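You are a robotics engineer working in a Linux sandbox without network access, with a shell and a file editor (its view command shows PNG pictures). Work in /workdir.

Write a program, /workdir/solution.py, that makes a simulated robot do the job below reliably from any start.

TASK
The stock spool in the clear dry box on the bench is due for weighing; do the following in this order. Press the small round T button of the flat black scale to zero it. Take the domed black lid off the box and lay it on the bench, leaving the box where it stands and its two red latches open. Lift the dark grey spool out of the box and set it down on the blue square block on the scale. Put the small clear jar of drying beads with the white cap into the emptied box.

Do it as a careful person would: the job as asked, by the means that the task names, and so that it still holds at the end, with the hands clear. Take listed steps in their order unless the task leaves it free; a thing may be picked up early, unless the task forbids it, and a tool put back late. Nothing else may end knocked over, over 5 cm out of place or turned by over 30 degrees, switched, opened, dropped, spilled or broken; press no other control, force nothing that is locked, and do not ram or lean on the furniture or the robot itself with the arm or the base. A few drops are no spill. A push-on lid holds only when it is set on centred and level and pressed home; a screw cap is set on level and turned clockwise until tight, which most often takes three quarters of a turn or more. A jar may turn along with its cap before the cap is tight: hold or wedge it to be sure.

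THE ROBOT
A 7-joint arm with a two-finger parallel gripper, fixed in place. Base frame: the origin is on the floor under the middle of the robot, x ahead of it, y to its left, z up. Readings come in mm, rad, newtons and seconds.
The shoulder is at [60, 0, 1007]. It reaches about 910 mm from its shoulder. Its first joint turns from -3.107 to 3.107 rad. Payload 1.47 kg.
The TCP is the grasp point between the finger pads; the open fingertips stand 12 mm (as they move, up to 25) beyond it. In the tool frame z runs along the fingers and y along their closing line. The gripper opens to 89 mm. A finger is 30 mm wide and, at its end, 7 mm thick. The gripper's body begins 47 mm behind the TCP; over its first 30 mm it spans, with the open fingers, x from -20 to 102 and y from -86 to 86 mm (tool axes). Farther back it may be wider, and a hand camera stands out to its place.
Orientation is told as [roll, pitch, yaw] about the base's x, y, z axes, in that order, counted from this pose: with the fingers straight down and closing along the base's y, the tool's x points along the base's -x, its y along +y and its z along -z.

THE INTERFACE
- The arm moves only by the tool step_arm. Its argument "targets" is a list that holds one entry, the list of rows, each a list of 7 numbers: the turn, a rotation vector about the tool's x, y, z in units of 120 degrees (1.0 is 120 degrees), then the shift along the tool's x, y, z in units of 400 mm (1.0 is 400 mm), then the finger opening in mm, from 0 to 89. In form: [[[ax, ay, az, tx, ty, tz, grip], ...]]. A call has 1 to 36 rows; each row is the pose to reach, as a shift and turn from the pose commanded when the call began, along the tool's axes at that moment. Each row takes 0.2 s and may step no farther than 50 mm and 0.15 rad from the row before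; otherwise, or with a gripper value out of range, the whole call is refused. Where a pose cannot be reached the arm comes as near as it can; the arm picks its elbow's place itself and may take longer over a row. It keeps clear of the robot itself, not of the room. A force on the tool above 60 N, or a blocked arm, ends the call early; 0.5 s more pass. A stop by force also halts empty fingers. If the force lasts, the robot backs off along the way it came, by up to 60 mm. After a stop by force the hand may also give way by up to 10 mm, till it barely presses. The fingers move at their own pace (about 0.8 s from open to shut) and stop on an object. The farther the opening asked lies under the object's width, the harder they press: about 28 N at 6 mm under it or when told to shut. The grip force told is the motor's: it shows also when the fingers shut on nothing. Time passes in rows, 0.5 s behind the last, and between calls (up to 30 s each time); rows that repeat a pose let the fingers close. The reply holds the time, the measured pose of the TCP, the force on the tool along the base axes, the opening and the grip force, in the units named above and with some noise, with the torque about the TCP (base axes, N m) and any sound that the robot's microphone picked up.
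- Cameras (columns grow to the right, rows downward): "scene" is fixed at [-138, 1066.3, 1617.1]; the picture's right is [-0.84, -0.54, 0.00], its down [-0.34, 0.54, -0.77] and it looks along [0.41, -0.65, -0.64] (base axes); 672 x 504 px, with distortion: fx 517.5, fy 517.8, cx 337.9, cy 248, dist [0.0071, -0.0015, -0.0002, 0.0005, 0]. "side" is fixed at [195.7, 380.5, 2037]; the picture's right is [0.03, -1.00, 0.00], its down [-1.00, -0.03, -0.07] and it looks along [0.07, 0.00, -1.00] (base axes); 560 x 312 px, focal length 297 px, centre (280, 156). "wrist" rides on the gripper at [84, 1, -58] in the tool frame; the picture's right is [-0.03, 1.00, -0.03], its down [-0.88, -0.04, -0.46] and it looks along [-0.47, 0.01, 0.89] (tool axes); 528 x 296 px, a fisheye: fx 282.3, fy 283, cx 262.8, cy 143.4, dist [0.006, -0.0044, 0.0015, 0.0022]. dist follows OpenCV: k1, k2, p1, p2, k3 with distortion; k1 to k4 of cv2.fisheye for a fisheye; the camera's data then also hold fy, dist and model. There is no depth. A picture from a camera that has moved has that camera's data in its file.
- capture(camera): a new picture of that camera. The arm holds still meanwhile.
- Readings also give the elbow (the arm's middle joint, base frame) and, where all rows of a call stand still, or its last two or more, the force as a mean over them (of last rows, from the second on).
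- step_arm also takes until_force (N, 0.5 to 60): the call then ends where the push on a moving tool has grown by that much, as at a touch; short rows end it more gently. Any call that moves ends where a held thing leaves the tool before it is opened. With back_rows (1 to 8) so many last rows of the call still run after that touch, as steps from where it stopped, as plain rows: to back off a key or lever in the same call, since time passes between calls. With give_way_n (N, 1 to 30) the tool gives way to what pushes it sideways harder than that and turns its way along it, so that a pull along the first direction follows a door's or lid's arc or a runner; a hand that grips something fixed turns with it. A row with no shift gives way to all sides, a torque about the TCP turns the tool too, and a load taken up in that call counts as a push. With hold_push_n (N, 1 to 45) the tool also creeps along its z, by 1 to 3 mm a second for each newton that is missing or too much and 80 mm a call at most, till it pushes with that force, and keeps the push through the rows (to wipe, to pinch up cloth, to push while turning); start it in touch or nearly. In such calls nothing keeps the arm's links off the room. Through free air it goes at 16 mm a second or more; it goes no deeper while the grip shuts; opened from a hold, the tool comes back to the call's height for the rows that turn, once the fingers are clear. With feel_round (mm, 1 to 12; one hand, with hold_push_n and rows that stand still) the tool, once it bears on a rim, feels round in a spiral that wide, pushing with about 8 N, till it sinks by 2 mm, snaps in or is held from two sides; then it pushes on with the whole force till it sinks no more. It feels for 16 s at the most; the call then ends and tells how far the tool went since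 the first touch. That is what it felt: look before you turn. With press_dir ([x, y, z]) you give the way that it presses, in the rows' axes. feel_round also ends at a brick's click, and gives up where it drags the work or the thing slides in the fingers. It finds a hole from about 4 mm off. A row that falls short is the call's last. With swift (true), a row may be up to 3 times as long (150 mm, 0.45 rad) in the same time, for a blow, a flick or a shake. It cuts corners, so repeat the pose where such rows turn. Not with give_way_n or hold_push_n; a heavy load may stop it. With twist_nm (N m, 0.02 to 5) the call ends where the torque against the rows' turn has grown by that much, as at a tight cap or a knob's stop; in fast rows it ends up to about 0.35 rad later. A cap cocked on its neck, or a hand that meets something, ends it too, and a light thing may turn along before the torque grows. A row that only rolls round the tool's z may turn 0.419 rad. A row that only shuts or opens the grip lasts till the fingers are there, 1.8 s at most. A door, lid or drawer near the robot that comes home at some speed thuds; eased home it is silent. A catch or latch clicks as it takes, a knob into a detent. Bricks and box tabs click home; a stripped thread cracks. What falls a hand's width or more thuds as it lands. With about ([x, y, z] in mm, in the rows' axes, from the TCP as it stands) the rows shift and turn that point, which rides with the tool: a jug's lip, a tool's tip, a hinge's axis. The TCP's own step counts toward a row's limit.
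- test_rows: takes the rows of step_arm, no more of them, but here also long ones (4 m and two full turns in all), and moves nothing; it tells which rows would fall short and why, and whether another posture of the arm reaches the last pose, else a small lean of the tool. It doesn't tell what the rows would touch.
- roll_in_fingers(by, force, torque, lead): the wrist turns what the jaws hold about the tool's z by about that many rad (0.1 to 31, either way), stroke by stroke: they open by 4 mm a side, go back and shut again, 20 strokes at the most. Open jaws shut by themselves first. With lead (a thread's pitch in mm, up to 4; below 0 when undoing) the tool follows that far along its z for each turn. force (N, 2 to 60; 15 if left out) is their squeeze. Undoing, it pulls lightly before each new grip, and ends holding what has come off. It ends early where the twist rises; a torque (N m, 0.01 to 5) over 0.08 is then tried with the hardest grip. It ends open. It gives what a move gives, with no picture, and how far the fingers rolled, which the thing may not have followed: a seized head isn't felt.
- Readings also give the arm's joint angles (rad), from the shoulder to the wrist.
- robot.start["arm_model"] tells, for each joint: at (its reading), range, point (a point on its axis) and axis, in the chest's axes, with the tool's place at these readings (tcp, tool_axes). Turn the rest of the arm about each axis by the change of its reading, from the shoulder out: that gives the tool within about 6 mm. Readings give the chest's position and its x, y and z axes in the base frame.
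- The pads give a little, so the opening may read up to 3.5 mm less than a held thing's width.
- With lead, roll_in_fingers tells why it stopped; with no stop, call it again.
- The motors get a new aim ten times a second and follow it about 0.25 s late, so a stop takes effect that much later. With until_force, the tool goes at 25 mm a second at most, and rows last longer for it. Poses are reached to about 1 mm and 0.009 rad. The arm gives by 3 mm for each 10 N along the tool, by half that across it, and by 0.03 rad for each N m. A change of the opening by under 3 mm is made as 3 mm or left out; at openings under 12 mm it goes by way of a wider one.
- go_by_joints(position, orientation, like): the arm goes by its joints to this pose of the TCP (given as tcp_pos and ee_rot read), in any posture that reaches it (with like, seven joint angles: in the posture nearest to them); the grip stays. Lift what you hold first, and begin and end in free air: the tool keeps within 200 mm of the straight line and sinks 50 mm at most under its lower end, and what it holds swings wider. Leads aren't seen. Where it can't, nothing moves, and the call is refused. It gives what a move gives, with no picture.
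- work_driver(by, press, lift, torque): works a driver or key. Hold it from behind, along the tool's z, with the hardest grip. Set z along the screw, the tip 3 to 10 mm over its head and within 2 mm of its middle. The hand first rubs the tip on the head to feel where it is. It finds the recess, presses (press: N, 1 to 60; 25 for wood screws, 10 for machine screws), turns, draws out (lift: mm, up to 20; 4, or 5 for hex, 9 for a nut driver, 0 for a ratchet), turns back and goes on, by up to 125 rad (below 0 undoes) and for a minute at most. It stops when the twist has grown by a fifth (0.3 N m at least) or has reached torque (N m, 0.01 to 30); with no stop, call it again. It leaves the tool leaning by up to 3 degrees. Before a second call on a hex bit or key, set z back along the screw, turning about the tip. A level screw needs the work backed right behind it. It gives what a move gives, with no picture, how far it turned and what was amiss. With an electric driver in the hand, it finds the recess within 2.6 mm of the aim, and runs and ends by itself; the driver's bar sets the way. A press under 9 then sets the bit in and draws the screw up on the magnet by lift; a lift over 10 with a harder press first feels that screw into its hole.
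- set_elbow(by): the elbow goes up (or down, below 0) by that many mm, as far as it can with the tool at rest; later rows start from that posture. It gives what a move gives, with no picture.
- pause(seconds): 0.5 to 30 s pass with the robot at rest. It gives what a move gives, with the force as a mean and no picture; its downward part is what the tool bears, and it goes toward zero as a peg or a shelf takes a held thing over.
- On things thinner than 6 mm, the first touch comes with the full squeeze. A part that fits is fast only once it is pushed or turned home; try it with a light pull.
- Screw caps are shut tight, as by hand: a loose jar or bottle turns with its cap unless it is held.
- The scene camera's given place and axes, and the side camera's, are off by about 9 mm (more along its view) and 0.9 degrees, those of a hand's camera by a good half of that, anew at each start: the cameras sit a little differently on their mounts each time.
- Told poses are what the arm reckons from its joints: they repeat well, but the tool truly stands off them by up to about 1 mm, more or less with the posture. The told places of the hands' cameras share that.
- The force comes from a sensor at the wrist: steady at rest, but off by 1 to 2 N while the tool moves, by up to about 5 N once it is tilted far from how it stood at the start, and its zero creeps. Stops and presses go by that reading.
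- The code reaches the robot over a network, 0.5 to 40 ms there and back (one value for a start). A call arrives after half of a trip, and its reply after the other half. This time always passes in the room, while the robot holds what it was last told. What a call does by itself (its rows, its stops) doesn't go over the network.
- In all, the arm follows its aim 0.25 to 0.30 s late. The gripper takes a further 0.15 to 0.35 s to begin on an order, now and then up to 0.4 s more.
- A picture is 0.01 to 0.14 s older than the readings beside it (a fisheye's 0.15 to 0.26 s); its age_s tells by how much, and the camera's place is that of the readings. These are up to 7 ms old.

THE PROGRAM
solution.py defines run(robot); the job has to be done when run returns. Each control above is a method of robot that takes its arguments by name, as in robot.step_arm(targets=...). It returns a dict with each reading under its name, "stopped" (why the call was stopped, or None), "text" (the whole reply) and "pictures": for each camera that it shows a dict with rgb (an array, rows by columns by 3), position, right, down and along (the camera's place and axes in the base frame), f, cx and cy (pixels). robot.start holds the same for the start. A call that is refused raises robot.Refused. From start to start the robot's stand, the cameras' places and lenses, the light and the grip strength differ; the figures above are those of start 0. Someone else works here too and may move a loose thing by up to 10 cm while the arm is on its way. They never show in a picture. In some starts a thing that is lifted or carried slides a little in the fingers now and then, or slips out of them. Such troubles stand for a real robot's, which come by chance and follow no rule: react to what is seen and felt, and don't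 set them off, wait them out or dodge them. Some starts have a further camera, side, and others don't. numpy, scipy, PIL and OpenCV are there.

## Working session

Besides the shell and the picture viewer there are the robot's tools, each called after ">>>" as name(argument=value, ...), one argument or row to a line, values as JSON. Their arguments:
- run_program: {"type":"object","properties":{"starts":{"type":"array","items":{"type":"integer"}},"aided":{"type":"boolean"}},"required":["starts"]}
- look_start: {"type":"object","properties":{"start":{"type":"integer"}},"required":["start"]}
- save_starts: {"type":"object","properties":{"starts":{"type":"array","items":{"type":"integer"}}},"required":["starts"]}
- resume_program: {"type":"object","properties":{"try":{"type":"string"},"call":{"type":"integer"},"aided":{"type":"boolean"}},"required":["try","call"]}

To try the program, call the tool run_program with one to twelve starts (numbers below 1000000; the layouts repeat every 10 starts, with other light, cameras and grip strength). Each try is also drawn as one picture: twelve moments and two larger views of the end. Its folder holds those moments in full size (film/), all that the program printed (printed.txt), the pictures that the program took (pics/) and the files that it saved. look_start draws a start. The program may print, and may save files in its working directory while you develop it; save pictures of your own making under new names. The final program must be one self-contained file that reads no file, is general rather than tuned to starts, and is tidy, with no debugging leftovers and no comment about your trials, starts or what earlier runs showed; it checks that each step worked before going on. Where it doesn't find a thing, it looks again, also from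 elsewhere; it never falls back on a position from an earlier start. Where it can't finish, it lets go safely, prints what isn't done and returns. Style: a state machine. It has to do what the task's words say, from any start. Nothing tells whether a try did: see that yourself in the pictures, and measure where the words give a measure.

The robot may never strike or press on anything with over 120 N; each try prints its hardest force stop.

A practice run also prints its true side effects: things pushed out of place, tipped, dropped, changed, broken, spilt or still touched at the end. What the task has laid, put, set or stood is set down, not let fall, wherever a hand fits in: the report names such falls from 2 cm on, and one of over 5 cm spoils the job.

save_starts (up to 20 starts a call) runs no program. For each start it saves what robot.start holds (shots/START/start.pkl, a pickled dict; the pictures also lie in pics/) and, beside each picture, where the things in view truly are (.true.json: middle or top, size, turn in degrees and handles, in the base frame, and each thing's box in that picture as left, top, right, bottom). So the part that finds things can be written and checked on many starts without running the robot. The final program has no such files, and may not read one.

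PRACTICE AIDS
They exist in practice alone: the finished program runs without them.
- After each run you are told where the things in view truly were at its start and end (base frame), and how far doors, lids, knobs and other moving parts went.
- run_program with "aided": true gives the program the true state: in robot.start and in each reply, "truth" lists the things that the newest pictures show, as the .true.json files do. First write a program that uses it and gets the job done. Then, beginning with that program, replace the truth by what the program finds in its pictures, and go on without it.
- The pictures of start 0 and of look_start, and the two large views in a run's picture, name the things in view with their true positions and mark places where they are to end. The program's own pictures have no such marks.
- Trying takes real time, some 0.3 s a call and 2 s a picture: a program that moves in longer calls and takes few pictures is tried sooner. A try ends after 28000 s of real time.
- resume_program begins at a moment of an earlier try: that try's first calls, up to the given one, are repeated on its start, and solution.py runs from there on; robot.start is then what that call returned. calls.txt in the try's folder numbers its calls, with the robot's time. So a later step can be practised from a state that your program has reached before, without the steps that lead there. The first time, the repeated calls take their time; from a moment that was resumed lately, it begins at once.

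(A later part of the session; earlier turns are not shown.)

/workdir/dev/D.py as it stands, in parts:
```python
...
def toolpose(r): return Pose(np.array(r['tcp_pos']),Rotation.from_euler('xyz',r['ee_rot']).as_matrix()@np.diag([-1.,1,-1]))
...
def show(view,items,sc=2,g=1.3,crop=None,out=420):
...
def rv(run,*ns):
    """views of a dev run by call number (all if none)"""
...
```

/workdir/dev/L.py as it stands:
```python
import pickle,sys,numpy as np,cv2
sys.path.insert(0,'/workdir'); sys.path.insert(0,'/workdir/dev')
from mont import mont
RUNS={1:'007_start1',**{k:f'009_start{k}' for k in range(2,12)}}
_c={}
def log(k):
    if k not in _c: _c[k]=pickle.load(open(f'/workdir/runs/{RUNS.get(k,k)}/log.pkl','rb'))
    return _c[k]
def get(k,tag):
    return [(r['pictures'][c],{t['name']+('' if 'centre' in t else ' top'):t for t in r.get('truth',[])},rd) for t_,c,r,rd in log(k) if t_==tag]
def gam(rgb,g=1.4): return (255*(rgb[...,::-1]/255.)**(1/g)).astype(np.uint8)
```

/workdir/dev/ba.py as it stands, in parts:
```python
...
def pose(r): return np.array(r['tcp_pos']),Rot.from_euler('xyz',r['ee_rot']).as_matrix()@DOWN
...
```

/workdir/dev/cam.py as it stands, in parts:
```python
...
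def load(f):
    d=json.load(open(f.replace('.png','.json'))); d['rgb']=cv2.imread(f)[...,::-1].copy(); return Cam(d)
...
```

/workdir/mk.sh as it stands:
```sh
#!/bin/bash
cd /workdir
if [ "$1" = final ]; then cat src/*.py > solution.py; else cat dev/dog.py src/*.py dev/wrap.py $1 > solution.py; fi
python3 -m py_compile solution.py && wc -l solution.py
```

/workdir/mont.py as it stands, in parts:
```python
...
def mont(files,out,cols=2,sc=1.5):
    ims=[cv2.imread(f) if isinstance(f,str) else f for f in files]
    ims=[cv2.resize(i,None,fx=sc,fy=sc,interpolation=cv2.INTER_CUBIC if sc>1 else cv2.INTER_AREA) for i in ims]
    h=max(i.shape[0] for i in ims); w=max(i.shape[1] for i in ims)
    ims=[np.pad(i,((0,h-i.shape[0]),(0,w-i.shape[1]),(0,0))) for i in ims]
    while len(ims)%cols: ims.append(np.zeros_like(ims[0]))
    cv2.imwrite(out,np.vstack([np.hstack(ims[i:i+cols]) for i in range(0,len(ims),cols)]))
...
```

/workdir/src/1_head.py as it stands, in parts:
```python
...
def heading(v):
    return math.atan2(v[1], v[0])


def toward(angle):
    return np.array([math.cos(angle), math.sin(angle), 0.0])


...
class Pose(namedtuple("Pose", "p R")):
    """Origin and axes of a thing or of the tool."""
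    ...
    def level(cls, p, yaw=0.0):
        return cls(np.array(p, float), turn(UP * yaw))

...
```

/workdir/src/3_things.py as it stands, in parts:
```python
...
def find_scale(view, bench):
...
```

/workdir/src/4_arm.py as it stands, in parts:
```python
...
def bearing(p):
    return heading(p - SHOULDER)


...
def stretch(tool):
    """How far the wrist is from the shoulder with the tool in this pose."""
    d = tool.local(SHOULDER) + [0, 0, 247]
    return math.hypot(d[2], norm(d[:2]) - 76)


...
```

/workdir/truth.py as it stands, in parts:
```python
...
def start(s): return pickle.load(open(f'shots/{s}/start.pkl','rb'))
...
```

```bash
cd /workdir && cat src/5_job.py
```

```text
# ------------------------------------------------------------------ the bench

Thing = namedtuple("Thing", "name find top distance")
THE_SCALE = Thing("scale", find_scale, SCALE_TOP, 330)
THE_BOX = Thing("box", find_box, BOX_RIM, 240)
THE_JAR = Thing("jar", find_jar, JAR_HEIGHT, 240)
CRUISE = 285


class Bench:
    """What is known of the bench and the things on it, and the ways of looking at them."""

    def __init__(self, robot, arm):
        self.robot, self.arm = robot, arm
        self.mount_error = np.zeros(6)
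        self.camera = arm.tool.inverse().times(self.view_of(robot.start).pose)
        scene = robot.start["pictures"]["scene"]
        eye, along = np.array(scene["position"], float), np.array(scene["along"], float)
        self.bearing = bearing(eye + along * (SHOULDER[2] - 150 - eye[2]) / min(along[2], -0.1))
        self.z = self.marks = None
        self.views, self.where = [], {}

    def view_of(self, reply):
        return View(reply["pictures"]["wrist"], self.arm.tool, self.arm.gap, self.mount_error)

    def look(self):
        return self.view_of(self.robot.capture(camera="wrist"))

    def travel(self, goal, grip, exact=True):
        """Takes the empty hand over everything on the bench to this pose."""
        arm = self.arm
        if self.z is not None and norm(flat(goal.p - arm.tool.p)) > 120:
            arm.rise(self.z + CRUISE)
            if goal.p[2] < self.z + CRUISE - 30:
                arm.swing_to(within_reach(Pose(at_height(goal.p, self.z + CRUISE), goal.R)), grip)
        arm.swing_to(goal, grip)
        arm.settle(goal, exact)

    def overview(self, azimuth, distance=440, lean=38 * DEG):
        place = SHOULDER + toward(np.clip(azimuth, -98 * DEG, 98 * DEG)) * distance + UP * 275
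        self.travel(Pose(place, hand(azimuth, lean)), 89, exact=False)
        return self.look()

    def look_at(self, point, distance, azimuth, slant=3 * DEG):
        """A view of a point, slanting from the vertical by at least that much."""
        azimuth = bearing(point) + np.clip(wrap(azimuth - bearing(point)), -75 * DEG, 75 * DEG)
        for extra in range(0, 26, 5):
            axes = hand(azimuth, self.camera.tilt + slant + extra * DEG)
            goal = Pose(point - axes @ self.camera.place([0, 0, distance]), axes)
            if stretch(goal) <= EASY_REACH or abs(slant) > 15 * DEG:
                break
        self.travel(within_reach(goal), 89, exact=False)
        return self.look()

    def survey(self):
        """Calibrates the camera, finds the bench's height and sees roughly where things are."""
        side = 1 if wrap(bearing(self.arm.tool.p) - self.bearing) > 0 else -1
        views = [self.overview(self.bearing + side * k * 20 * DEG) for k in (2, 1, 0, -1, -2)]
        matches = match_views(views)
        if sum(len(m[1]) for m in matches) < 60:
            self.bearing = (self.bearing + 150 * DEG) % math.pi - math.pi / 2
            raise Trouble("the bench was not found")
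        middle = np.median(calibrate(views, matches)[1], axis=0)
        self.bearing = bearing(middle)
        middle = at_height(SHOULDER + toward(self.bearing) * 590, middle[2])
        for azimuth, slant in ((-70, 22), (-45, -22), (45, -22), (75, 22)):
            views.append(self.look_at(middle, 440, self.bearing + side * azimuth * DEG, slant * DEG))
        self.mount_error, self.marks = calibrate(views, match_views(views))
        if len(self.marks) < 60:
            raise Trouble("the bench's height is not certain")
        self.z, self.views = self.marks[0, 2], views
        for thing in (THE_SCALE, THE_BOX, THE_JAR):
            self.where[thing.name] = self.agreed([thing.find(view, self.z) for view in views])

    @staticmethod
    def agreed(poses):
        """The pose that most of these sightings share, if two of them do."""
        poses = [pose for pose in poses if pose]
        votes = [sum(norm(a.p - b.p) < 10 for b in poses) for a in poses]
        return poses[int(np.argmax(votes))] if poses and max(votes) > 1 else None

    def search(self, thing, first):
        """Looks along the bench for a thing, beginning in this direction."""
        sightings = []
        for offset, distance, lean in ((0, 440, 38), (12, 520, 45), (-12, 520, 45), (30, 440, 38), (50, 440, 38),
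                                       (70, 440, 38), (-30, 440, 38), (-50, 440, 38), (-70, 440, 38)):
            sightings.append(thing.find(self.overview(first + offset * DEG, distance, lean * DEG), self.z))
            if self.agreed(sightings):
                return self.agreed(sightings)
        raise Trouble(f"the {thing.name} was not found")

    def locate(self, thing):
        """A thing's pose from a fresh view straight above it, and that view."""
        guess = self.where.get(thing.name) or self.search(thing, self.bearing)
        for attempt in range(4):
            view = self.look_at(at_height(guess.p, self.z + thing.top), thing.distance,
                                guess.yaw, (3 + 3 * attempt) * DEG)
            found = thing.find(view, self.z)
            self.where[thing.name] = found or self.search(thing, bearing(guess.p))
            if found and norm(found.p - guess.p) < 25:
                return found, view
            guess = self.where[thing.name]
        raise Trouble(f"the {thing.name} was not seen clearly")

    def confirm(self, shape, pose, freedom=STANDING, covers=()):
        """A last look from close by: the pose made exact, provided that the thing is still there."""
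        found = fit(shape, pose, [self.look()], freedom, 12, covers, in_sight=0.25)
        if found.score < 0.55 or norm(flat(found.pose.p - pose.p)) > 10:
            raise Trouble("it is no longer where it was seen")
        return found.pose

    def obstacles(self, but=None):
        """Pose, half length, half width and top of what stands on the bench."""
        sizes = (("box", 120, 67, 176), ("box", 26, 98, 198), ("scale", 110, 85, BLOCK_TOP),
                 ("lid", 121, 62, 58), ("spool", 100, 35, 100), ("jar", 42, 42, 0))
        return [(self.where[name], *size) for name, *size in sizes if name != but and self.where.get(name)]

    def clearance(self, points, but=None):
        """How far each of these points is from the nearest thing on the bench."""
        gaps = []
        for pose, half_x, half_y, top in self.obstacles(but):
            q = Pose.level(pose.p, pose.yaw).local(points)
            outside = np.stack([abs(q[..., 0]) - half_x, abs(q[..., 1]) - half_y, q[..., 2] - top], -1)
            gaps.append(norm(np.maximum(outside, 0), axis=-1))
        return np.min(gaps, axis=0)

    def awkwardness(self, tool, but):
        """Near zero for a tool pose that is in reach, clear of things and easy on the wrist."""
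        points = tool.place(HAND_POINTS)
        room = min(self.clearance(points, but).min(), points[:, 2].min() - self.z)
        return (2 * max(0, stretch(tool) - EASY_REACH) + 5 * max(0, 12 - room)
                + abs(twist(tool)) + 100 * max(0, abs(twist(tool)) - 110 * DEG))

    def free_spot(self, name, half_x, half_y, yaw, near):
        """A place on bare bench near a point, with room for the hand, for a thing of this size."""
        cell, frame = 5, Pose.level(at_height(near, self.z), yaw)
        x, y = np.mgrid[-550:551:cell, -550:551:cell]
        grid = frame.place(np.stack([x, y, 0 * x], -1))
        feet = [pose.place(slab(a, b, 1, 0, 0)) for pose, a, b, _ in self.obstacles()]
        known = frame.local(np.concatenate([self.marks] + feet))[:, 1::-1]
        top = cv2.fillConvexPoly(np.zeros(x.shape, np.uint8), cv2.convexHull(np.int32((known + 550) / cell)), 1)
        gaps = self.clearance(grid, name)

        def share(cells, margin):
            size = [2 * math.ceil((half + margin) / cell) + 1 for half in (half_y, half_x)]
            return cv2.blur(cells.astype(np.float32), size)

        cost = (2e4 * share(top == 0, 0) + 2e4 * share(gaps < 15, 0) + 800 * share(gaps < 70, 0)
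                + 5e3 * share(~bare_bench(self.views, self.marks, grid) & (top > 0), 12)
                + 0.3 * np.hypot(x, y) + 3 * np.maximum(0, norm(flat(grid - SHOULDER), axis=-1) - 640))
        return Pose(grid.reshape(-1, 3)[np.argmin(cost)], frame.R)


# ------------------------------------------------------------------ the job

class State(Enum):
    SURVEY = auto()
    PRESS_TARE = auto()
    CHECK_ZERO = auto()
    FIND_LID = auto()
    GRIP_LID = auto()
    LAY_LID = auto()
    FIND_SPOOL = auto()
    GRIP_SPOOL = auto()
    SET_SPOOL = auto()
    FIND_JAR = auto()
    GRIP_JAR = auto()
    STAGE_JAR = auto()
    STOW_JAR = auto()
    DONE = auto()


STEPS = ((State.CHECK_ZERO, "zeroing the scale"), (State.LAY_LID, "laying the lid on the bench"),
         (State.SET_SPOOL, "setting the spool on the block"), (State.STOW_JAR, "putting the jar into the box"))
MOST_VISITS = 6
TARE_FORCES = (9, 14, 20, 28, 36, 45)
JAR_LEAN = 21 * DEG


class Job:
    """One method for each state; it gives the next state.

    The FIND states look where a thing is.  They lead on to the next step once it is where it belongs,
    so they serve as the check after it was put down and as the way back after it slipped.
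    """

    def __init__(self, robot):
        self.arm = Arm(robot)
        self.bench = Bench(robot, self.arm)
        self.where = self.bench.where
        self.presses = 0
        self.taken_from = None

    def survey(self):
        self.bench.survey()
        return State.PRESS_TARE

    # -- the scale

    def press_tare(self):
        arm, bench = self.arm, self.bench
        scale, _ = bench.locate(THE_SCALE)
        button = scale.place(BUTTON)
        axes = min((hand(bearing(button), lean * DEG) for lean in (0, 15, 30)),
                   key=lambda a: max(EASY_REACH, stretch(tips_at(button + UP * 60, a, 0))))
        above = tips_at(button + UP * 60, axes, 0)
        bench.travel(above, grip=0)
        scale = self.where["scale"] = bench.confirm(SCALE, scale)
        touching = tips_at(scale.place(BUTTON), axes, 0)
        force = TARE_FORCES[self.presses]
        arm.go(touching.shifted(UP * 12), step=12)
        pressed = arm.go(touching.shifted(-UP * (6 + 0.35 * force)), step=1.5, touch=force)
        arm.go(above, step=20, hold=1)
        if not pressed:
            raise Trouble("the button was not felt")
        self.presses += 1
        return State.CHECK_ZERO

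    def check_zero(self):
        scale = self.where["scale"]
        for elsewhere in (False, True):
            self.arm.wait(2.5)
            view = self.bench.look_at(scale.place(DISPLAY), 230, scale.yaw) if elsewhere else self.bench.look()
            if reads_zero(view, fit(SCALE, scale, [view]).pose):
                return State.FIND_LID
        return State.PRESS_TARE

    # -- the lid

    def find_lid(self):
        bench = self.bench
        lid = None
        if self.where.get("lid"):
            last = self.where["lid"]
            view = bench.look_at(at_height(last.p, bench.z + 30), 400, facing_away(last).yaw)
            lid = find_lid(view, bench.z, [last])
        if lid is None or lid.p[2] > bench.z + 100:
            box, view = bench.locate(THE_BOX)
            lid = find_lid(view, bench.z, [box.shifted(UP * BOX_RIM)])
        if lid is None:
            raise Trouble("the lid was not found")
        self.where["lid"] = lid = facing_away(lid)
        laid = lid.p[2] < bench.z + 15 and bench.clearance(lid.place(LID[0].points), "lid").min() > 0
        return State.FIND_SPOOL if laid else State.GRIP_LID

    def grip_lid(self):
        """The dome is too wide for the jaws, so the lid is taken by its filament port."""
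        arm, bench = self.arm, self.bench
        for lid in (self.where["lid"], self.where["lid"].spun(math.pi)):
            port = lid.place(PORT)
            grips = [lid.times(tips_at(PORT + 6 * toward(a * DEG) - 12 * UP, hand(a * DEG, 55 * DEG), 13))
                     for a in (70, -70, 110, -110)]
            grip = min(grips, key=lambda g: bench.awkwardness(g, "lid"))
            above = grip.shifted(UP * 40)
            sights = []
            for pose in (above.shifted(UP * 15 - 75 * unit(flat(grip.R[:, 2]))), above):
                bench.travel(pose, grip=24)
                view = bench.look()
                sights += [view, find_port(view, port)]
            if sights[1] is not None and sights[3] is not None:
                break
        else:
            raise Trouble("the lid's port was not seen")
        seen, miss = crossing(*sights)
        if miss > 3 or abs(seen[2] - port[2]) > 20:
            raise Trouble("the lid moved")
        lid, grip = lid.shifted(seen - port), grip.shifted(seen - port)
        self.close_in(grip, UP * 22, slack=4)
        self.take(lid, 13)
        arm.carry(lid.shifted(UP * 12), step=1.5)
        return State.LAY_LID

    def lay_lid(self):
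        arm, bench = self.arm, self.bench
        lid, box = arm.held(), self.where["box"]
        spot = bench.free_spot("lid", 120, 62, box.yaw, box.p)
        spot = spot if spot.R[:, 0] @ lid.R[:, 0] > 0 else spot.spun(math.pi)
        height = bench.z + 245
        arm.carry(Pose.level(at_height(lid.p, height), lid.yaw), step=10)
        arm.carry(Pose(at_height(spot.p, height), spot.R))
        arm.carry(spot.shifted(UP * 60))
        if not arm.lower(spot, 3, slack=12):
            raise Trouble("the lid did not come to rest on the bench")
        self.put_down("lid")
        return State.FIND_LID

    # -- the spool

    def find_spool(self):
        bench = self.bench
        last = self.where.get("spool")
        if last and norm(flat(last.p - self.where["scale"].p)) < 150:
            z = bench.z + BLOCK_TOP + SPOOL_RADIUS
            aside = bench.look_at(at_height(last.p, z - 50), 370, bearing(last.p) + 75 * DEG, 28 * DEG)
            spool = find_spool(bench.look_at(at_height(last.p, z), 300, last.yaw), z, [last])
            if spool:
                self.where["spool"] = spool
                block = fit(BLOCK, self.where["block"], [aside], covers=bulk(SPOOL, spool), in_sight=0.2)
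                if block.score > 0.5 and norm(flat(spool.p - block.pose.p)) < 35:
                    return State.FIND_JAR
                return State.GRIP_SPOOL
        box, view = bench.locate(THE_BOX)
        z = bench.z + 8 + SPOOL_RADIUS
        spool = find_spool(view, z, [Pose(at_height(box.p, z), box.R)])
        if spool is None:
            raise Trouble("the spool was not found")
        self.where["spool"] = Pose(at_height(spool.p, z), spool.R)
        return State.GRIP_SPOOL

    def grip_spool(self):
        """By its two faces, with the fingertips just above the box's rim."""
        hold = tips_at(np.array([8.0, 0.0, 76.0]), hand(0, 34 * DEG), SPOOL_WIDTH)
        self.bench.travel(self.where["spool"].times(hold).shifted(UP * 45), grip=82)
        spool = self.where["spool"] = self.bench.confirm(SPOOL, self.where["spool"])
        self.close_in(spool.times(hold), UP * 35, slack=6)
        self.take(spool, SPOOL_WIDTH)
        self.arm.carry(spool.shifted(UP * 20), step=3)
        return State.SET_SPOOL

    def set_spool(self):
        arm, bench = self.arm, self.bench
        height = bench.z + 212 + SPOOL_RADIUS
        spool = Pose.level(at_height(arm.held().p, height), arm.held().yaw)
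        arm.carry(spool, step=12)
        middle = at_height(self.where["scale"].place([35, 0, 0]), height)
        side = spool.R[:, 1] * np.sign(spool.R[:, 1] @ (self.where["box"].p - middle))
        for offset in (230, 330, 120):
            arm.go(within_reach(arm.holding_at(Pose(middle + side * offset, spool.R))), step=20, hold=3)
            block = find_block(bench.look(), bench.z, bulk(SPOOL, arm.held()))
            if block and norm(flat(block.p - middle)) < 150:
                break
        else:
            raise Trouble("the blue block was not found")
        self.where["block"] = block
        spot = Pose(at_height(block.p, bench.z + BLOCK_TOP + SPOOL_RADIUS), spool.R)
        arm.carry(spot.shifted(UP * 80))
        arm.carry(spot.shifted(UP * 30), step=12)
        if not arm.lower(spot, 10, slack=25):
            raise Trouble("the spool did not come to rest on the block")
        self.put_down("spool")
        return State.FIND_SPOOL

    # -- the jar

    def find_jar(self):
        bench = self.bench
        box, view = bench.locate(THE_BOX)
        jar = best_of((fit(CAP, guess, [view], LOOSE, 6)
                       for guess in cap_guesses(view, bench.z + BOX_FLOOR + JAR_HEIGHT)), 0.75)
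        if jar and np.all(abs(box.local(jar.p)) < (100, 30, BOX_RIM)):
            return State.DONE
        bench.locate(THE_JAR)
        return State.GRIP_JAR

    def grip_jar(self):
        """By its cap.  Only a hand that leans little fits into the box with it."""
        bench = self.bench
        jar = Pose.level(self.where["jar"].p, bearing(self.where["jar"].p))
        holds = [(lean, tips_at(3 * toward(a * DEG) - 16 * UP, hand(a * DEG, lean), CAP_WIDTH))
                 for lean in (JAR_LEAN, 35 * DEG, 50 * DEG, 62 * DEG) for a in range(-90, 91, 15)]
        lean, hold = min(holds, key=lambda h: 20 * h[0] + bench.awkwardness(jar.times(h[1]), "jar"))
        back = -jar.times(hold).R[:, 2]
        bench.travel(jar.times(hold).shifted(back * 50), grip=86)
        jar = self.where["jar"] = Pose(bench.confirm(CAP, jar).p, jar.R)
        self.close_in(jar.times(hold), back * 35, slack=4)
        self.take(jar, CAP_WIDTH)
        self.arm.go(within_reach(self.arm.tool.shifted(UP * 25)), step=5)
        return State.STOW_JAR if lean == JAR_LEAN else State.STAGE_JAR

    def stage_jar(self):
        """Stands the jar where it can be taken with the grip that fits into the box."""
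        arm, bench = self.arm, self.bench
        spot = bench.free_spot("jar", 70, 70, arm.held().yaw, arm.held().p).shifted(UP * JAR_HEIGHT)
        arm.carry(spot.shifted(UP * 30))
        if not arm.lower(spot, 4, slack=18):
            raise Trouble("the jar did not come to rest on the bench")
        self.put_down("jar")
        return State.FIND_JAR

    def stow_jar(self):
        """The jar goes in with its foot tipped forward, so that its round edge leads it between the walls."""
        arm, bench = self.arm, self.bench
        box = self.where["box"]

        def jar_at(along, foot, tip):
            grip_yaw = heading(arm.load.inverse().R[:, 1]) + math.pi / 2
            axes = turn([0, -tip * DEG, 0]) @ turn(UP * (math.pi / 2 - grip_yaw))
            return box.times(Pose(np.array([along, 0, foot]) + axes[:, 2] * JAR_HEIGHT, axes))

        jar = arm.held()
        side = np.clip(box.local(jar.p)[1], -150, 150)
        if abs(side) > 40:
            arm.go(within_reach(arm.holding_at(Pose(box.place([-50, side, 210 + JAR_HEIGHT]), jar.R))), step=15)
            arm.carry(jar_at(-40, 225, 16))
        arm.carry(jar_at(-10, 200, 16), step=10)
        arm.settle(arm.holding_at(jar_at(-10, 200, 16)))
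        view = bench.look()
        jar = fit(CAP, arm.held(), [view], STANDING, 20, in_sight=0.25)
        arm.load = arm.tool.inverse().times(Pose(jar.pose.p, arm.held().R))
        body = [arm.held().place(drum(JAR_RADIUS + 3, -JAR_HEIGHT, 0))]
        box = self.where["box"] = bench.confirm(BOX, box, STANDING * [1, 1, 1, 1, 1, 0.003], body)
        arm.carry(jar_at(-10, 195, 16), step=5)
        if arm.carry(jar_at(-10, 150, 16), step=3, touch=4):
            raise Trouble("the jar caught on the box's rim")
        arm.carry(jar_at(0, 60, 0), step=5, touch=4)
        if not arm.lower(jar_at(0, BOX_FLOOR, 0), 4, slack=18):
            raise Trouble("the jar did not reach the box's floor")
        self.put_down("jar")
        return State.FIND_JAR

    # -- shared by the steps

    def close_in(self, grip, away, slack):
        """The last stretch to a grip, by feel."""
        self.arm.go(grip.shifted(away), step=8)
        for force in (3, 4.5):
            if not self.arm.go(grip, step=3, touch=force) or norm(self.arm.tool.p - grip.p) < slack:
                return
        self.arm.go(grip.shifted(away), step=8)
        raise Trouble("the fingers met something on their way in")

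    def take(self, thing, width):
        self.arm.take(thing, width)
        self.taken_from = thing

    def put_down(self, name):
        self.where[name] = self.arm.held()
        self.arm.release()
        self.arm.rise(self.bench.z + CRUISE)

    def after_trouble(self, state):
        """A carry is tried again while the thing is held; else the thing is looked for anew."""
        if self.arm.load:
            return {State.GRIP_LID: State.LAY_LID, State.GRIP_SPOOL: State.SET_SPOOL,
                    State.GRIP_JAR: State.STAGE_JAR}.get(state, state)
        finders = (State.FIND_JAR, State.FIND_SPOOL, State.FIND_LID)
        return next((finder for finder in finders if finder.value <= state.value), state)

    def withdraw(self):
        if self.bench.z is not None:
            self.arm.rise(self.bench.z + CRUISE + 30)


def run(robot):
    job = Job(robot)
    state, visits, reason = State.SURVEY, Counter(), "its check kept failing"
    while state is not State.DONE and visits[state] < MOST_VISITS:
        visits[state] += 1
        try:
            state = getattr(job, state.name.lower())()
        except (Trouble, robot.Refused) as trouble:
            reason = str(trouble)
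            state = job.after_trouble(state)
    job.withdraw()
    undone = [text for last, text in STEPS if last.value >= state.value]
    if undone:
        print(f"Not done: {', '.join(undone)} ({reason}).")
```

```bash
cd /workdir && cat dev/e10.py dev/wrap.py dev/dog.py dev/D.py dev/ed.py tr.sh; ls runs
```

```text
def run(robot):
    A=Arm(robot); A.grip=50; A.look(); A.say=lambda *a:0
    p=A.p.copy(); R=A.R.copy(); o=[]
    def n(tag):
        o.append(f"{tag}{A.r['t']:.0f}:{A.p[2]-A.T['filament spool']['centre'][2]:.0f}/{A.r['grip_force']:.0f}")
    n(''); A.move(p+Z*30,R,step=3); n('up')
    for k in range(4): A.pause(4); n('w')
    for k in range(4): A.move(p+Z*(60-30*(k%2)),R,step=2); n('s')
    for k in range(6): A.move(p+Z*(130-90*(k%2)),R,step=6); n('m')
    for k in range(8): A.move(p+Z*(130-90*(k%2)),R,step=25); n('f')
    print(*o)

# ---- dev wrapper: logging only
import pickle as _pk, traceback as _tb
_run=run; _L=[]; _T={}; _OUT=[]; _S=['']; _J=[]
def _say(*a): _OUT.append(' '.join(str(x) for x in a))
_NAMES={'lid':'rear dry box lid','spool':'filament spool','jar':'desiccant jar','box':'rear dry box','block':'weighing riser','scale':'kitchen scale','latch':'rear dry box left latch'}
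class _Rob:
    def __init__(s,r): s._r=r; s.start=r.start; s.Refused=r.Refused; s.n=0; s.last=r.start; s.prev={}
    def __getattr__(s,k):
        def f(**kw):
            r=getattr(s._r,k)(**kw); s.n+=1
            for t in r.get('truth') or []: _T[t['name']+('' if 'centre' in t else ' top')]=t
            if k=='capture': _L.append((_S[0]+':%d'%s.n,kw['camera'],r,s.last)); _say('  ',s.n,'look')
            elif 'tcp_pos' in r:
                s.last=r; ex=''; a=_J[0].arm
                tool=Pose(np.array(r['tcp_pos']),Rotation.from_euler('xyz',r['ee_rot']).as_matrix()@np.diag([-1.,1,-1]))
                for n,full in _NAMES.items():
                    t=_T.get(full)
                    if not t: continue
                    c=np.array(t['centre']); key=np.r_[c,t.get('tilt',0)]
                    if a.load and n in _S[0]: ex+=f" [{n} in hand {np.round(tool.local(c))} tilt {t['tilt']}]"
                    elif n in s.prev and norm(key-s.prev[n])>1.9: ex+=f" <{n} moved {key[:3]-s.prev[n][:3]} tilt {key[3]}>"
                    elif n in s.prev: continue
                    s.prev[n]=key
                _say('  ',s.n,r['t'],np.round(r['tcp_pos']).astype(int),'st',round(stretch(tool)),'F',r['wrist_force'],'g',r['finger_gap'],'u%g'%kw['until_force'] if 'until_force' in kw else '',(r['stopped'] or '')[11:50],r.get('heard',''),' '.join('OUT OF REACH '+str(r[x])+str(r['joint angles']) for x in r if 'out of reach' in x),ex)
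            return r
        return f
def _wrapstate(name):
    g=getattr(Job,name)
    def f(self):
        _J[:]=[self]; _S[0]=name; _say('STATE',name)
        try: return g(self)
        except Exception as e: _say('TROUBLE',name,repr(e)); raise
    setattr(Job,name,f)
for _s in [x.name.lower() for x in State][:-1]+['withdraw']: _wrapstate(_s)
def run(robot):
    try: _run(_Rob(robot))
    except Exception: _say('CRASH',_tb.format_exc())
    finally:
        b=_J[0].bench
        _pk.dump(_L,open('log.pkl','wb')); _pk.dump((b.mount_error,b.marks),open('cal.pkl','wb')); open('trace.txt','w').write('\n'.join(_OUT)+'\n')
        print(' | '.join(x[:110] for x in _OUT if x.startswith(('TROUBLE','CRASH'))) or 'smooth')
import threading as _th, os as _os
_t=_th.Timer(1200,lambda:_os._exit(3)); _t.daemon=True; _t.start()
# offline data access for the solution's vision
import sys,glob,types,pickle,os,time
sys.path.insert(0,'/workdir/dev')
from L import *
exec(''.join(open(f).read() for f in sorted(glob.glob('/workdir/src/*.py'))))
def toolpose(r): return Pose(np.array(r['tcp_pos']),Rotation.from_euler('xyz',r['ee_rot']).as_matrix()@np.diag([-1.,1,-1]))
CAL=pickle.load(open('/workdir/dev/cal.pkl','rb')) if os.path.exists('/workdir/dev/cal.pkl') else {}
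def views(k,*tags):
    out=[]
    for tag in tags:
        for p,T,r in get(k,tag):
            if p.get('model')!='fisheye': continue
            v=View(p,toolpose(r),r['finger_gap'],CAL[k][0] if k in CAL else np.zeros(6)); v.T=T; v.tag=tag; out.append(v)
    return out
def truth(k,tag=None):
    T={}
    for t_,c,r,rd in log(k):
        for src in (rd,r):
            T.update({t['name']+('' if 'centre' in t else ' top'):t for t in src.get('truth',[])})
        if t_==(tag or 'scale'): break
    return T
def show(view,items,sc=2,g=1.3,crop=None,out=420):
    im=gam(view.rgb,g).copy(); im[view.clear()==0]=im[view.clear()==0]*0.7+np.array([0,0,70])
    if crop is not None:
        P,half=crop; q=view.project(P); h=half/norm(P-view.pose.p)*view.focal[0]; sc=out/(2*h); off=out/2-sc*q; size=(out,out)
    else: off=np.array([.5*sc-.5]*2); size=(int(im.shape[1]*sc),int(im.shape[0]*sc))
    im=cv2.warpAffine(im,np.array([[sc,0,off[0]],[0,sc,off[1]]]),size,flags=cv2.INTER_CUBIC)
    for shape,pose in items:
        if pose is None: continue
        for part,w,px,n,_ in visible_outlines(view,shape,pose,()):
            for q in px*sc+off: cv2.circle(im,tuple(int(x) for x in np.round(q*16)),14,(0,255,0),-1,cv2.LINE_AA,4)
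    return im
def rv(run,*ns):
    """views of a dev run by call number (all if none)"""
    e,m=pickle.load(open(f'/workdir/runs/{run}/cal.pkl','rb')); out=[]; T={}
    for tag,c,r,rd in log(run):
        for src in (rd,r): T.update({t['name']+('' if 'centre' in t else ' top'):t for t in src.get('truth') or []})
        n=int(tag.split(':')[1])
        if c=='wrist' and (not ns or n in ns or tag.split(':')[0] in ns):
            v=View(r['pictures'][c],toolpose(rd),rd['finger_gap'],e); v.T=dict(T); v.tag=tag; v.n=n; v.z=m[0,2] if m is not None else None; v.rd=rd; out.append(v)
    return out
def label(im,t): cv2.putText(im,t,(4,14),0,0.5,(0,0,0),3); cv2.putText(im,t,(4,14),0,0.5,(255,255,255),1); return im
def sheet(run,*ns,cols=3,sc=1.0): mont([label(gam(v.rgb,1.2).copy(),v.tag) for v in rv(run,*ns)],'/workdir/v/m.png',cols,sc)
import glob
def rep(a,b,n=1):
    hits=[(f,open(f).read()) for f in sorted(glob.glob('/workdir/src/*.py'))]; hits=[(f,s) for f,s in hits if a in s]
    assert sum(s.count(a) for f,s in hits)==n,(sum(s.count(a) for f,s in hits),a)
    for f,s in hits: open(f,'w').write(s.replace(a,b))
def between(a,z,b):
    hits=[(f,open(f).read()) for f in sorted(glob.glob('/workdir/src/*.py'))]; hits=[(f,s) for f,s in hits if a in s]
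    assert len(hits)==1 and hits[0][1].count(a)==1,a
    f,s=hits[0]; i=s.index(a); j=s.index(z,i+1) if z else len(s); open(f,'w').write(s[:i]+b+s[j:])
#!/bin/bash
# tr.sh run pattern before max
grep -v ' look$' runs/$1/trace.txt | grep -m${4:-1} -B${3:-3} -A${5:-0} -E "$2" | sed 's/the force on the tool changed b\?y\? *//; s/  */ /g' | cut -c1-260
002_start0
003_start0
004_start0
005_start0
006_start4
007_start1
007_start14
008_start1
009_start10
009_start11
009_start2
009_start3
009_start4
009_start5
009_start6
009_start7
009_start8
009_start9
010_start9
011_start9
012_start9
013_start10
013_start2
013_start9
014_start10
015_start0
015_start1
015_start10
015_start11
015_start2
015_start3
015_start4
015_start5
015_start6
015_start7
015_start8
015_start9
```

```bash
cd /workdir && rm dev/e10.py && ./mk.sh && ls runs/015_start9 runs/015_start9/film && grep -v ' look$' runs/015_start9/trace.txt | sed 's/the force on the tool changed b\?y\? *//; s/  */ /g' | cut -c1-220 | sed -n 25,75p
```

```text
1187 solution.py
runs/015_start9:
cal.pkl
calls.txt
film
film.png
log.pkl
pics
printed.txt
solution.py
trace.txt

runs/015_start9/film:
00_0s.png
01_18s.png
02_43s.png
03_61s.png
04_83s.png
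05_102s.png
06_129s.png
07_153s.png
08_192s.png
09_225s.png
10_282s.png
11_331s.png
 33 42.0 [591 131 954] st 510 F [-0.3, 0.1, 0.5] g 0.0 
 35 43.4 [591 130 906] st 494 F [-0.2, 0.1, 0.2] g 0.0 
 36 46.9 [591 131 892] st 489 F [-1.6, 0.0, 3.4] g 0.0 u9 row 15: click 
 37 48.5 [591 131 953] st 506 F [-0.3, 0.0, 0.1] g 0.0 
STATE check_zero
 38 51.5 [590 131 952] st 506 F [-0.4, 0.0, 0.1] g 0.0 
STATE find_lid
 40 52.6 [ 590 131 1013] st 532 F [-0.8, 0.2, 0.8] g 0.0 
 41 54.2 [ 590 130 1133] st 598 F [0.0, -0.2, -0.1] g 0.0 
 42 56.1 [ 497 370 1148] st 565 F [-0.3, -0.4, -0.4] g 88.8 
 43 58.8 [ 293 547 1162] st 536 F [-0.2, 0.2, 0.0] g 88.8 
 44 60.5 [ 294 548 1161] st 538 F [0.1, 0.4, 0.0] g 88.8 
STATE grip_lid
 46 63.3 [ 427 568 1144] st 565 F [0.8, 0.9, 2.1] g 24.0 
 47 64.2 [ 428 567 1144] st 563 F [0.7, 0.9, 1.9] g 24.0 
 49 65.2 [ 400 638 1129] st 585 F [0.7, 1.1, 1.7] g 24.0 
 50 66.1 [ 400 637 1129] st 585 F [0.8, 0.6, 1.9] g 24.0 
 52 67.2 [ 399 638 1110] st 578 F [1.0, 0.8, 2.0] g 24.0 
 53 69.4 [ 398 639 1087] st 571 F [1.1, 0.5, 2.0] g 24.0 u3 
 54 71.1 [ 399 639 1087] st 571 F [1.5, 0.6, 2.0] g 12.8 
 55 73.2 [ 400 640 1099] st 575 F [1.2, 0.7, 0.2] g 12.8 pop [lid in hand [-39. -79. 11.] tilt 2]
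STATE lay_lid
 56 75.1 [ 397 641 1156] st 598 F [1.0, 1.0, 0.3] g 12.8 [lid in hand [-38. -79. 14.] tilt 2]
 57 77.0 [ 490 524 1158] st 595 F [1.2, 0.4, 2.0] g 0.0 row 8: the held thing left the tool; th thud [lid in hand [-235. -115. 122.] tilt 170]
TROUBLE lay_lid Slipped('it slipped out of the fingers')
STATE find_lid
 58 79.7 [ 294 534 1177] st 534 F [0.0, 0.4, 0.0] g 88.8 <lid moved [ 20. -12. -20.] tilt 179.0>
 59 80.7 [ 295 534 1177] st 537 F [0.2, 0.3, 0.3] g 88.8 
STATE grip_lid
 61 83.5 [ 424 595 1133] st 585 F [1.3, 0.4, 1.8] g 24.0 
 62 85.3 [ 425 595 1049] st 548 F [0.4, -0.6, 4.9] g 24.0 row 4: the arm was blocked (hand on som 
TROUBLE grip_lid Trouble('the arm was stopped: stopped in row 4: the arm was blocked (hand on something outside); the commanded pose is now the measured one')
STATE find_lid
 63 86.4 [ 424 596 1108] st 567 F [0.6, 1.1, 2.1] g 24.0 
 64 87.3 [ 425 596 1133] st 577 F [0.9, 0.9, 1.7] g 24.0 
 65 90.0 [ 297 556 1178] st 554 F [-0.1, -0.1, 0.1] g 88.4 
 66 91.0 [ 296 556 1176] st 553 F [0.1, 0.0, 0.3] g 88.4 
STATE grip_lid
 68 93.7 [ 434 592 1134] st 604 F [1.2, 0.6, 1.3] g 24.0 
 69 95.8 [432 593 995] st 557 F [0.4, 0.6, 1.7] g 24.0 <spool moved [-4. 6. 0.] tilt 90.0> <box moved [-9. 11. 0.] tilt 0.0> <latch moved [-13. 7. 0.] tilt 0.0>
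 70 97.6 [435 592 994] st 559 F [1.1, 0.5, 1.7] g 24.0 
 72 98.5 [406 658 984] st 584 F [4.1, -2.2, 6.8] g 24.0 <spool moved [-36. 39. 0.] tilt 90.0> <box moved [-37. 38. 0.] tilt 0.0> <latch moved [-49. 23. 0.] tilt 0.0>
 73 99.5 [406 659 983] st 585 F [4.6, -4.8, 10.6] g 24.0 
 75 100.6 [ 401 663 1035] st 597 F [0.5, 0.7, 1.6] g 24.0 <spool moved [-1. 2. 0.] tilt 90.0> <latch moved [-2. 0. 0.] tilt 0.0>
 76 102.0 [ 399 659 1132] st 626 F [1.0, 0.6, 1.2] g 24.0 
 77 103.8 [ 307 481 1134] st 458 F [0.5, -0.1, 2.0] g 24.0 
 78 105.3 [ 308 481 1008] st 400 F [0.7, 0.6, 1.6] g 24.0 
 79 106.2 [ 306 482 1008] st 400 F [0.8, 0.7, 2.0] g 24.0 
 81 107.2 [278 550 994] st 427 F [1.2, 0.6, 2.5] g 24.0 <spool moved [-12. 14. 0.] tilt 90.0> <box moved [-13. 17. 0.] tilt 0.0> <latch moved [-4. 27. 0.] tilt 0.0>
 82 108.1 [277 549 992] st 425 F [0.5, 0.8, 1.9] g 24.0 
TROUBLE grip_lid Trouble("the lid's port was not seen")
```

View /workdir/start0/pics/000_scene.png

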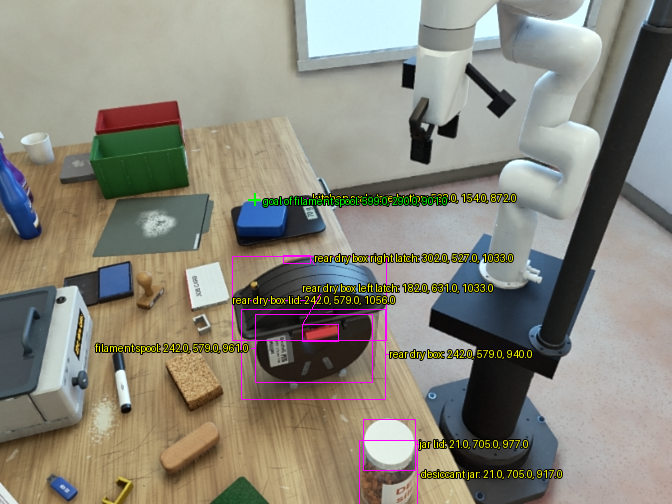

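```bash
cd /workdir && cat > dev/j.py <<'E'
import sys; sys.path.insert(0,'dev')
from D import *
np.set_printoptions(precision=2,suppress=True,linewidth=200)
for run in sys.argv[1:]:
    print(run)
    for tag,c,r,rd in log(run)[:17]:
        t=toolpose(rd); print('  ',tag.ljust(16),np.array(rd['joint angles']),'az %.0f st %.0f'%(bearing(t.p)/DEG,stretch(t)),np.round(rd['elbow']))
E
python3 dev/j.py 015_start2 015_start3 015_start0; python3 - <<'E'
import pickle
s=pickle.load(open('/workdir/shots/0/start.pkl','rb'))
print(s['arm_model'])
E
```

```text
015_start2
   survey:4         [ 0.03 -0.5  -0.06  1.89 -0.06  1.09  0.04] az -4 st 479 [ -35.   -6. 1289.]
   survey:7         [ 0.19 -0.5   0.06  1.87  0.06  1.1  -0.04] az 16 st 482 [ -32.  -15. 1290.]
   survey:10        [ 0.36 -0.51  0.17  1.88  0.17  1.11 -0.12] az 36 st 480 [ -34.  -26. 1288.]
   survey:13        [ 0.53 -0.53  0.28  1.87  0.27  1.13 -0.19] az 56 st 480 [ -38.  -40. 1285.]
   survey:16        [ 0.73 -0.55  0.37  1.87  0.37  1.15 -0.26] az 76 st 480 [ -37.  -60. 1282.]
   survey:20        [ 0.26  0.54 -0.46  1.    1.16  1.96 -1.77] az 21 st 612 [ 250.   26. 1234.]
   survey:23        [ 0.99  0.4  -0.54  0.9   0.35  1.77 -0.84] az 41 st 628 [ 167.  115. 1260.]
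   survey:26        [ 1.05  0.45 -0.82  0.89  0.25  1.76  0.51] az 30 st 629 [ 172.  119. 1256.]
   survey:29        [ 1.85  0.57 -0.88  1.13 -0.52  1.73  1.63] az 54 st 604 [  48.  190. 1236.]
   press_tare:33    [ 1.96 -1.13 -1.14  1.95 -1.11  1.16  0.21] az 16 st 445 [ 200. -219. 1151.]
   press_tare:36    [ 2.24 -0.94 -1.56  1.7  -0.94  1.51  0.59] az 11 st 504 [ 247. -152. 1181.]
   check_zero:41    [ 2.24 -0.94 -1.56  1.7  -0.94  1.51  0.59] az 11 st 504 [ 247. -152. 1181.]
   find_lid:47      [ 2.86 -0.44 -1.28  1.71 -0.93  1.2   0.99] az 66 st 503 [ 181.   18. 1278.]
   grip_lid:50      [ 2.97 -1.33 -1.21  1.5  -0.85  1.1  -0.56] az 56 st 545 [ 345.   -0. 1094.]
   find_lid:55      [ 2.16 -0.16 -0.83  1.75 -0.52  1.02  0.74] az 66 st 503 [  99.   12. 1302.]
   find_lid:58      [ 2.15 -0.12 -0.85  1.77 -0.48  0.96  0.73] az 66 st 500 [  92.   22. 1302.]
   grip_lid:61      [ 2.87 -0.96 -1.5   1.55 -0.27  0.9  -0.86] az 56 st 545 [ 304.  -14. 1177.]
015_start3
   survey:4         [ 0.27 -0.52 -0.21  1.87 -0.19  1.11  0.14] az -4 st 481 [ -33.  -37. 1287.]
   survey:7         [ 0.45 -0.51 -0.11  1.89 -0.09  1.09  0.07] az 16 st 478 [ -25.  -47. 1289.]
   survey:10        [ 0.6  -0.5   0.02  1.88  0.03  1.1  -0.01] az 36 st 480 [ -18.  -52. 1290.]
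   survey:13        [ 0.76 -0.51  0.14  1.88  0.13  1.1  -0.09] az 56 st 479 [ -16.  -62. 1288.]
   survey:16        [ 0.94 -0.52  0.25  1.87  0.23  1.12 -0.16] az 77 st 482 [ -10.  -74. 1287.]
   survey:20        [ 0.42  0.48 -0.92  1.28  1.18  1.97 -1.95] az 9 st 575 [ 226.   28. 1253.]
   survey:23        [ 1.06  0.57 -1.05  0.87  0.62  1.84 -0.94] az 32 st 629 [ 188.  134. 1240.]
   survey:26        [ 1.03  0.66 -1.31  0.89  0.65  1.86  0.4 ] az 21 st 628 [ 201.  136. 1231.]
   survey:29        [ 1.71  1.16 -1.76  1.02  0.41  1.71  1.21] az 43 st 617 [  75.  269. 1135.]
   press_tare:33    [ 1.75 -0.68 -1.22  2.   -0.58  0.89 -0.1 ] az 18 st 447 [ 138. -159. 1246.]
   press_tare:36    [ 2.38 -0.56 -1.95  1.71 -0.55  1.25  0.36] az 11 st 510 [ 219.  -84. 1244.]
   check_zero:41    [ 2.37 -0.58 -1.93  1.72 -0.57  1.25  0.38] az 11 st 509 [ 220.  -88. 1242.]
   find_lid:47      [ 2.33 -0.19 -0.94  1.79 -0.53  1.04  0.78] az 69 st 494 [ 108.   11. 1301.]
   grip_lid:50      [ 2.87 -1.07 -1.41  1.57 -0.46  0.97 -0.78] az 58 st 538 [ 317.  -18. 1156.]
   find_lid:55      [ 2.18 -0.19 -0.78  1.78 -0.49  1.07  0.74] az 69 st 498 [ 101.    6. 1302.]
   find_lid:58      [ 2.16 -0.17 -0.79  1.8  -0.48  1.02  0.73] az 69 st 493 [  98.   11. 1302.]
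   grip_lid:61      [ 2.85 -0.96 -1.48  1.58 -0.29  0.93 -0.87] az 57 st 538 [ 302.  -18. 1180.]
015_start0
   survey:3         [ 1.09 -0.52  0.25  1.87  0.23  1.12 -0.16] az 85 st 480 [   1.  -84. 1286.]
   survey:6         [ 0.91 -0.51  0.14  1.88  0.13  1.1  -0.1 ] az 65 st 480 [  -5.  -71. 1289.]
   survey:9         [ 0.76 -0.5   0.02  1.88  0.01  1.1  -0.01] az 45 st 481 [  -8.  -64. 1290.]
   survey:12        [ 0.58 -0.51 -0.09  1.89 -0.09  1.09  0.06] az 25 st 478 [ -18.  -57. 1288.]
   survey:15        [ 0.42 -0.51 -0.21  1.88 -0.2   1.11  0.15] az 5 st 481 [ -26.  -50. 1287.]
   survey:18        [ 0.65  0.49  0.79  1.27 -1.13  1.9   1.96] az 48 st 577 [ 174.  133. 1248.]
   survey:21        [ 0.06  0.58  0.82  0.84 -0.51  1.79  0.9 ] az 26 st 631 [ 247.   50. 1233.]
   survey:24        [ 0.07  0.66  1.15  0.87 -0.59  1.8  -0.42] az 37 st 629 [ 253.   61. 1225.]
   survey:27        [-0.84  1.03  1.6   1.21 -0.21  1.59 -1.32] az 14 st 596 [ 265. -152. 1159.]
   press_tare:30    [-1.57  0.45  2.09  2.02 -0.27  0.85 -0.26] az 24 st 447 [ 106. -103. 1282.]
   press_tare:33    [-1.83 -0.48  1.93  1.78  0.47  1.23 -0.32] az 17 st 498 [ 147.  133. 1259.]
   check_zero:38    [-1.82 -0.49  1.92  1.78  0.49  1.23 -0.33] az 17 st 497 [ 146.  137. 1257.]
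   find_lid:44      [-0.12 -0.38  1.27  1.71  0.2   1.03  0.32] az 75 st 515 [ -27.   61. 1285.]
   grip_lid:47      [ 0.22  0.3   0.75  1.55  0.78  1.06 -1.46] az 64 st 536 [ 172.   62. 1276.]
   grip_lid:50      [ 0.41  0.42  0.75  1.47  0.67  0.91 -1.34] az 69 st 552 [ 188.   94. 1259.]
   find_lid:65      [-0.17 -0.56  0.76  1.94  0.56  1.12 -0.37] az 51 st 461 [ -54.   56. 1276.]
   find_spool:68    [-0.14 -0.39  1.28  1.7   0.22  1.04  0.31] az 75 st 516 [ -30.   63. 1284.]
{'at': [1.3638, -0.16179, -0.00541, 1.37497, -0.00122, 1.92789, -1.78303], 'range': [[-3.05433, 3.05433], [-2.02458, 2.05949], [-3.05433, 3.05433], [-0.05236, 3.15905], [-3.05433, 3.05433], [-1.65806, 3.10669], [-3.05433, 3.05433]], 'point': [[60.0, 0.0, 0.0], [60.0, 0.0, 0.0], [50.3, -46.2, 289.2], [61.2, 4.4, 297.6], [123.3, 291.5, 490.1], [123.3, 291.5, 490.1], [139.3, 365.8, 393.2]], 'axis': [[0.0, 0.0, 1.0], [-0.9787, 0.2054, 0.0], [-0.0331, -0.1577, 0.9869], [-0.9776, 0.2107, 0.0009], [0.1976, 0.9156, 0.3501], [-0.9775, 0.2111, -0.0002], [0.0004, 0.0005, -1.0]], 'slides': [False, False, False, False, False, False, False], 'tcp': [139.4, 365.9, 243.4], 'tool_axes': [[-1.0, 0.0004, -0.0004], [0.0004, 1.0, 0.0005], [0.0004, 0.0005, -1.0]]}
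```

```bash
cd /workdir && cat > dev/t2.py <<'E'
import sys; sys.path.insert(0,'dev')
from D import *
ims=[]
for k in (0,1,3,4,5,7,8,10,11):
    vs=rv(f'015_start{k}','find_spool')
    if len(vs)<3: continue
    a,b=vs[1],vs[2]; t=b.T['filament spool']; s=b.T['kitchen scale']; bl=b.T['weighing riser']
    sc=find_scale(rv(f'015_start{k}','press_tare')[0],a.z)
    yaw=heading(-b.tool.R[:,1])-math.pi/2
    yaw=heading(b.tool.R[:,1])+math.pi/2
    g=Pose.level(np.array(t['centre'])+toward(yaw)*6,yaw)
    f=fit(SPOOL,g,[a,b],STANDING,12,in_sight=0.85)
    fa=fit(SPOOL,g,[a],STANDING,12,in_sight=0.85); fb=fit(SPOOL,g,[b],STANDING,12,in_sight=0.85)
    w=[fit(SPOOL,Pose.level(g.p+d,yaw+dy),[a,b],STANDING,12,in_sight=0.85).score for d,dy in ((toward(yaw)*50,0),(toward(yaw+1.57)*50,0),(-toward(yaw+1.57)*50,0),(0,1.0))]
    print(k,np.round(f.pose.p-t['centre'],1),'%.2f a %.2f b %.2f'%(f.score,fa.score,fb.score),np.round(w,2))
    if k in (3,4,5): ims+=[show(a,[(SPOOL,f.pose)],1.2),show(b,[(SPOOL,f.pose)],1.2)]
mont(ims,'v/m.png',2,1)
E
python3 dev/t2.py
```

```text
0 [0.8 0.9 0. ] 0.69 a 0.63 b 0.76 [0.26 0.24 0.26 0.24]
1 [ 1.9 -1.1 -0. ] 0.67 a 0.60 b 0.77 [0.16 0.17 0.26 0.16]
3 [0.7 2.8 0. ] 0.67 a 0.63 b 0.71 [0.3  0.23 0.32 0.2 ]
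4 [ 0.2 -1.  -0. ] 0.65 a 0.63 b 0.67 [0.25 0.25 0.31 0.18]
5 [ 0.8  1.1 -0. ] 0.64 a 0.59 b 0.68 [0.16 0.27 0.2  0.19]
7 [0.4 0.5 0. ] 0.63 a 0.53 b 0.77 [0.23 0.35 0.15 0.2 ]
8 [ 0.2 -1.1 -0. ] 0.69 a 0.60 b 0.78 [0.17 0.26 0.35 0.1 ]
10 [0.3 1.1 0. ] 0.62 a 0.61 b 0.69 [0.28 0.24 0.34 0.16]
11 [ 1.   1.5 -0. ] 0.71 a 0.69 b 0.75 [0.17 0.18 0.22 0.14]
```

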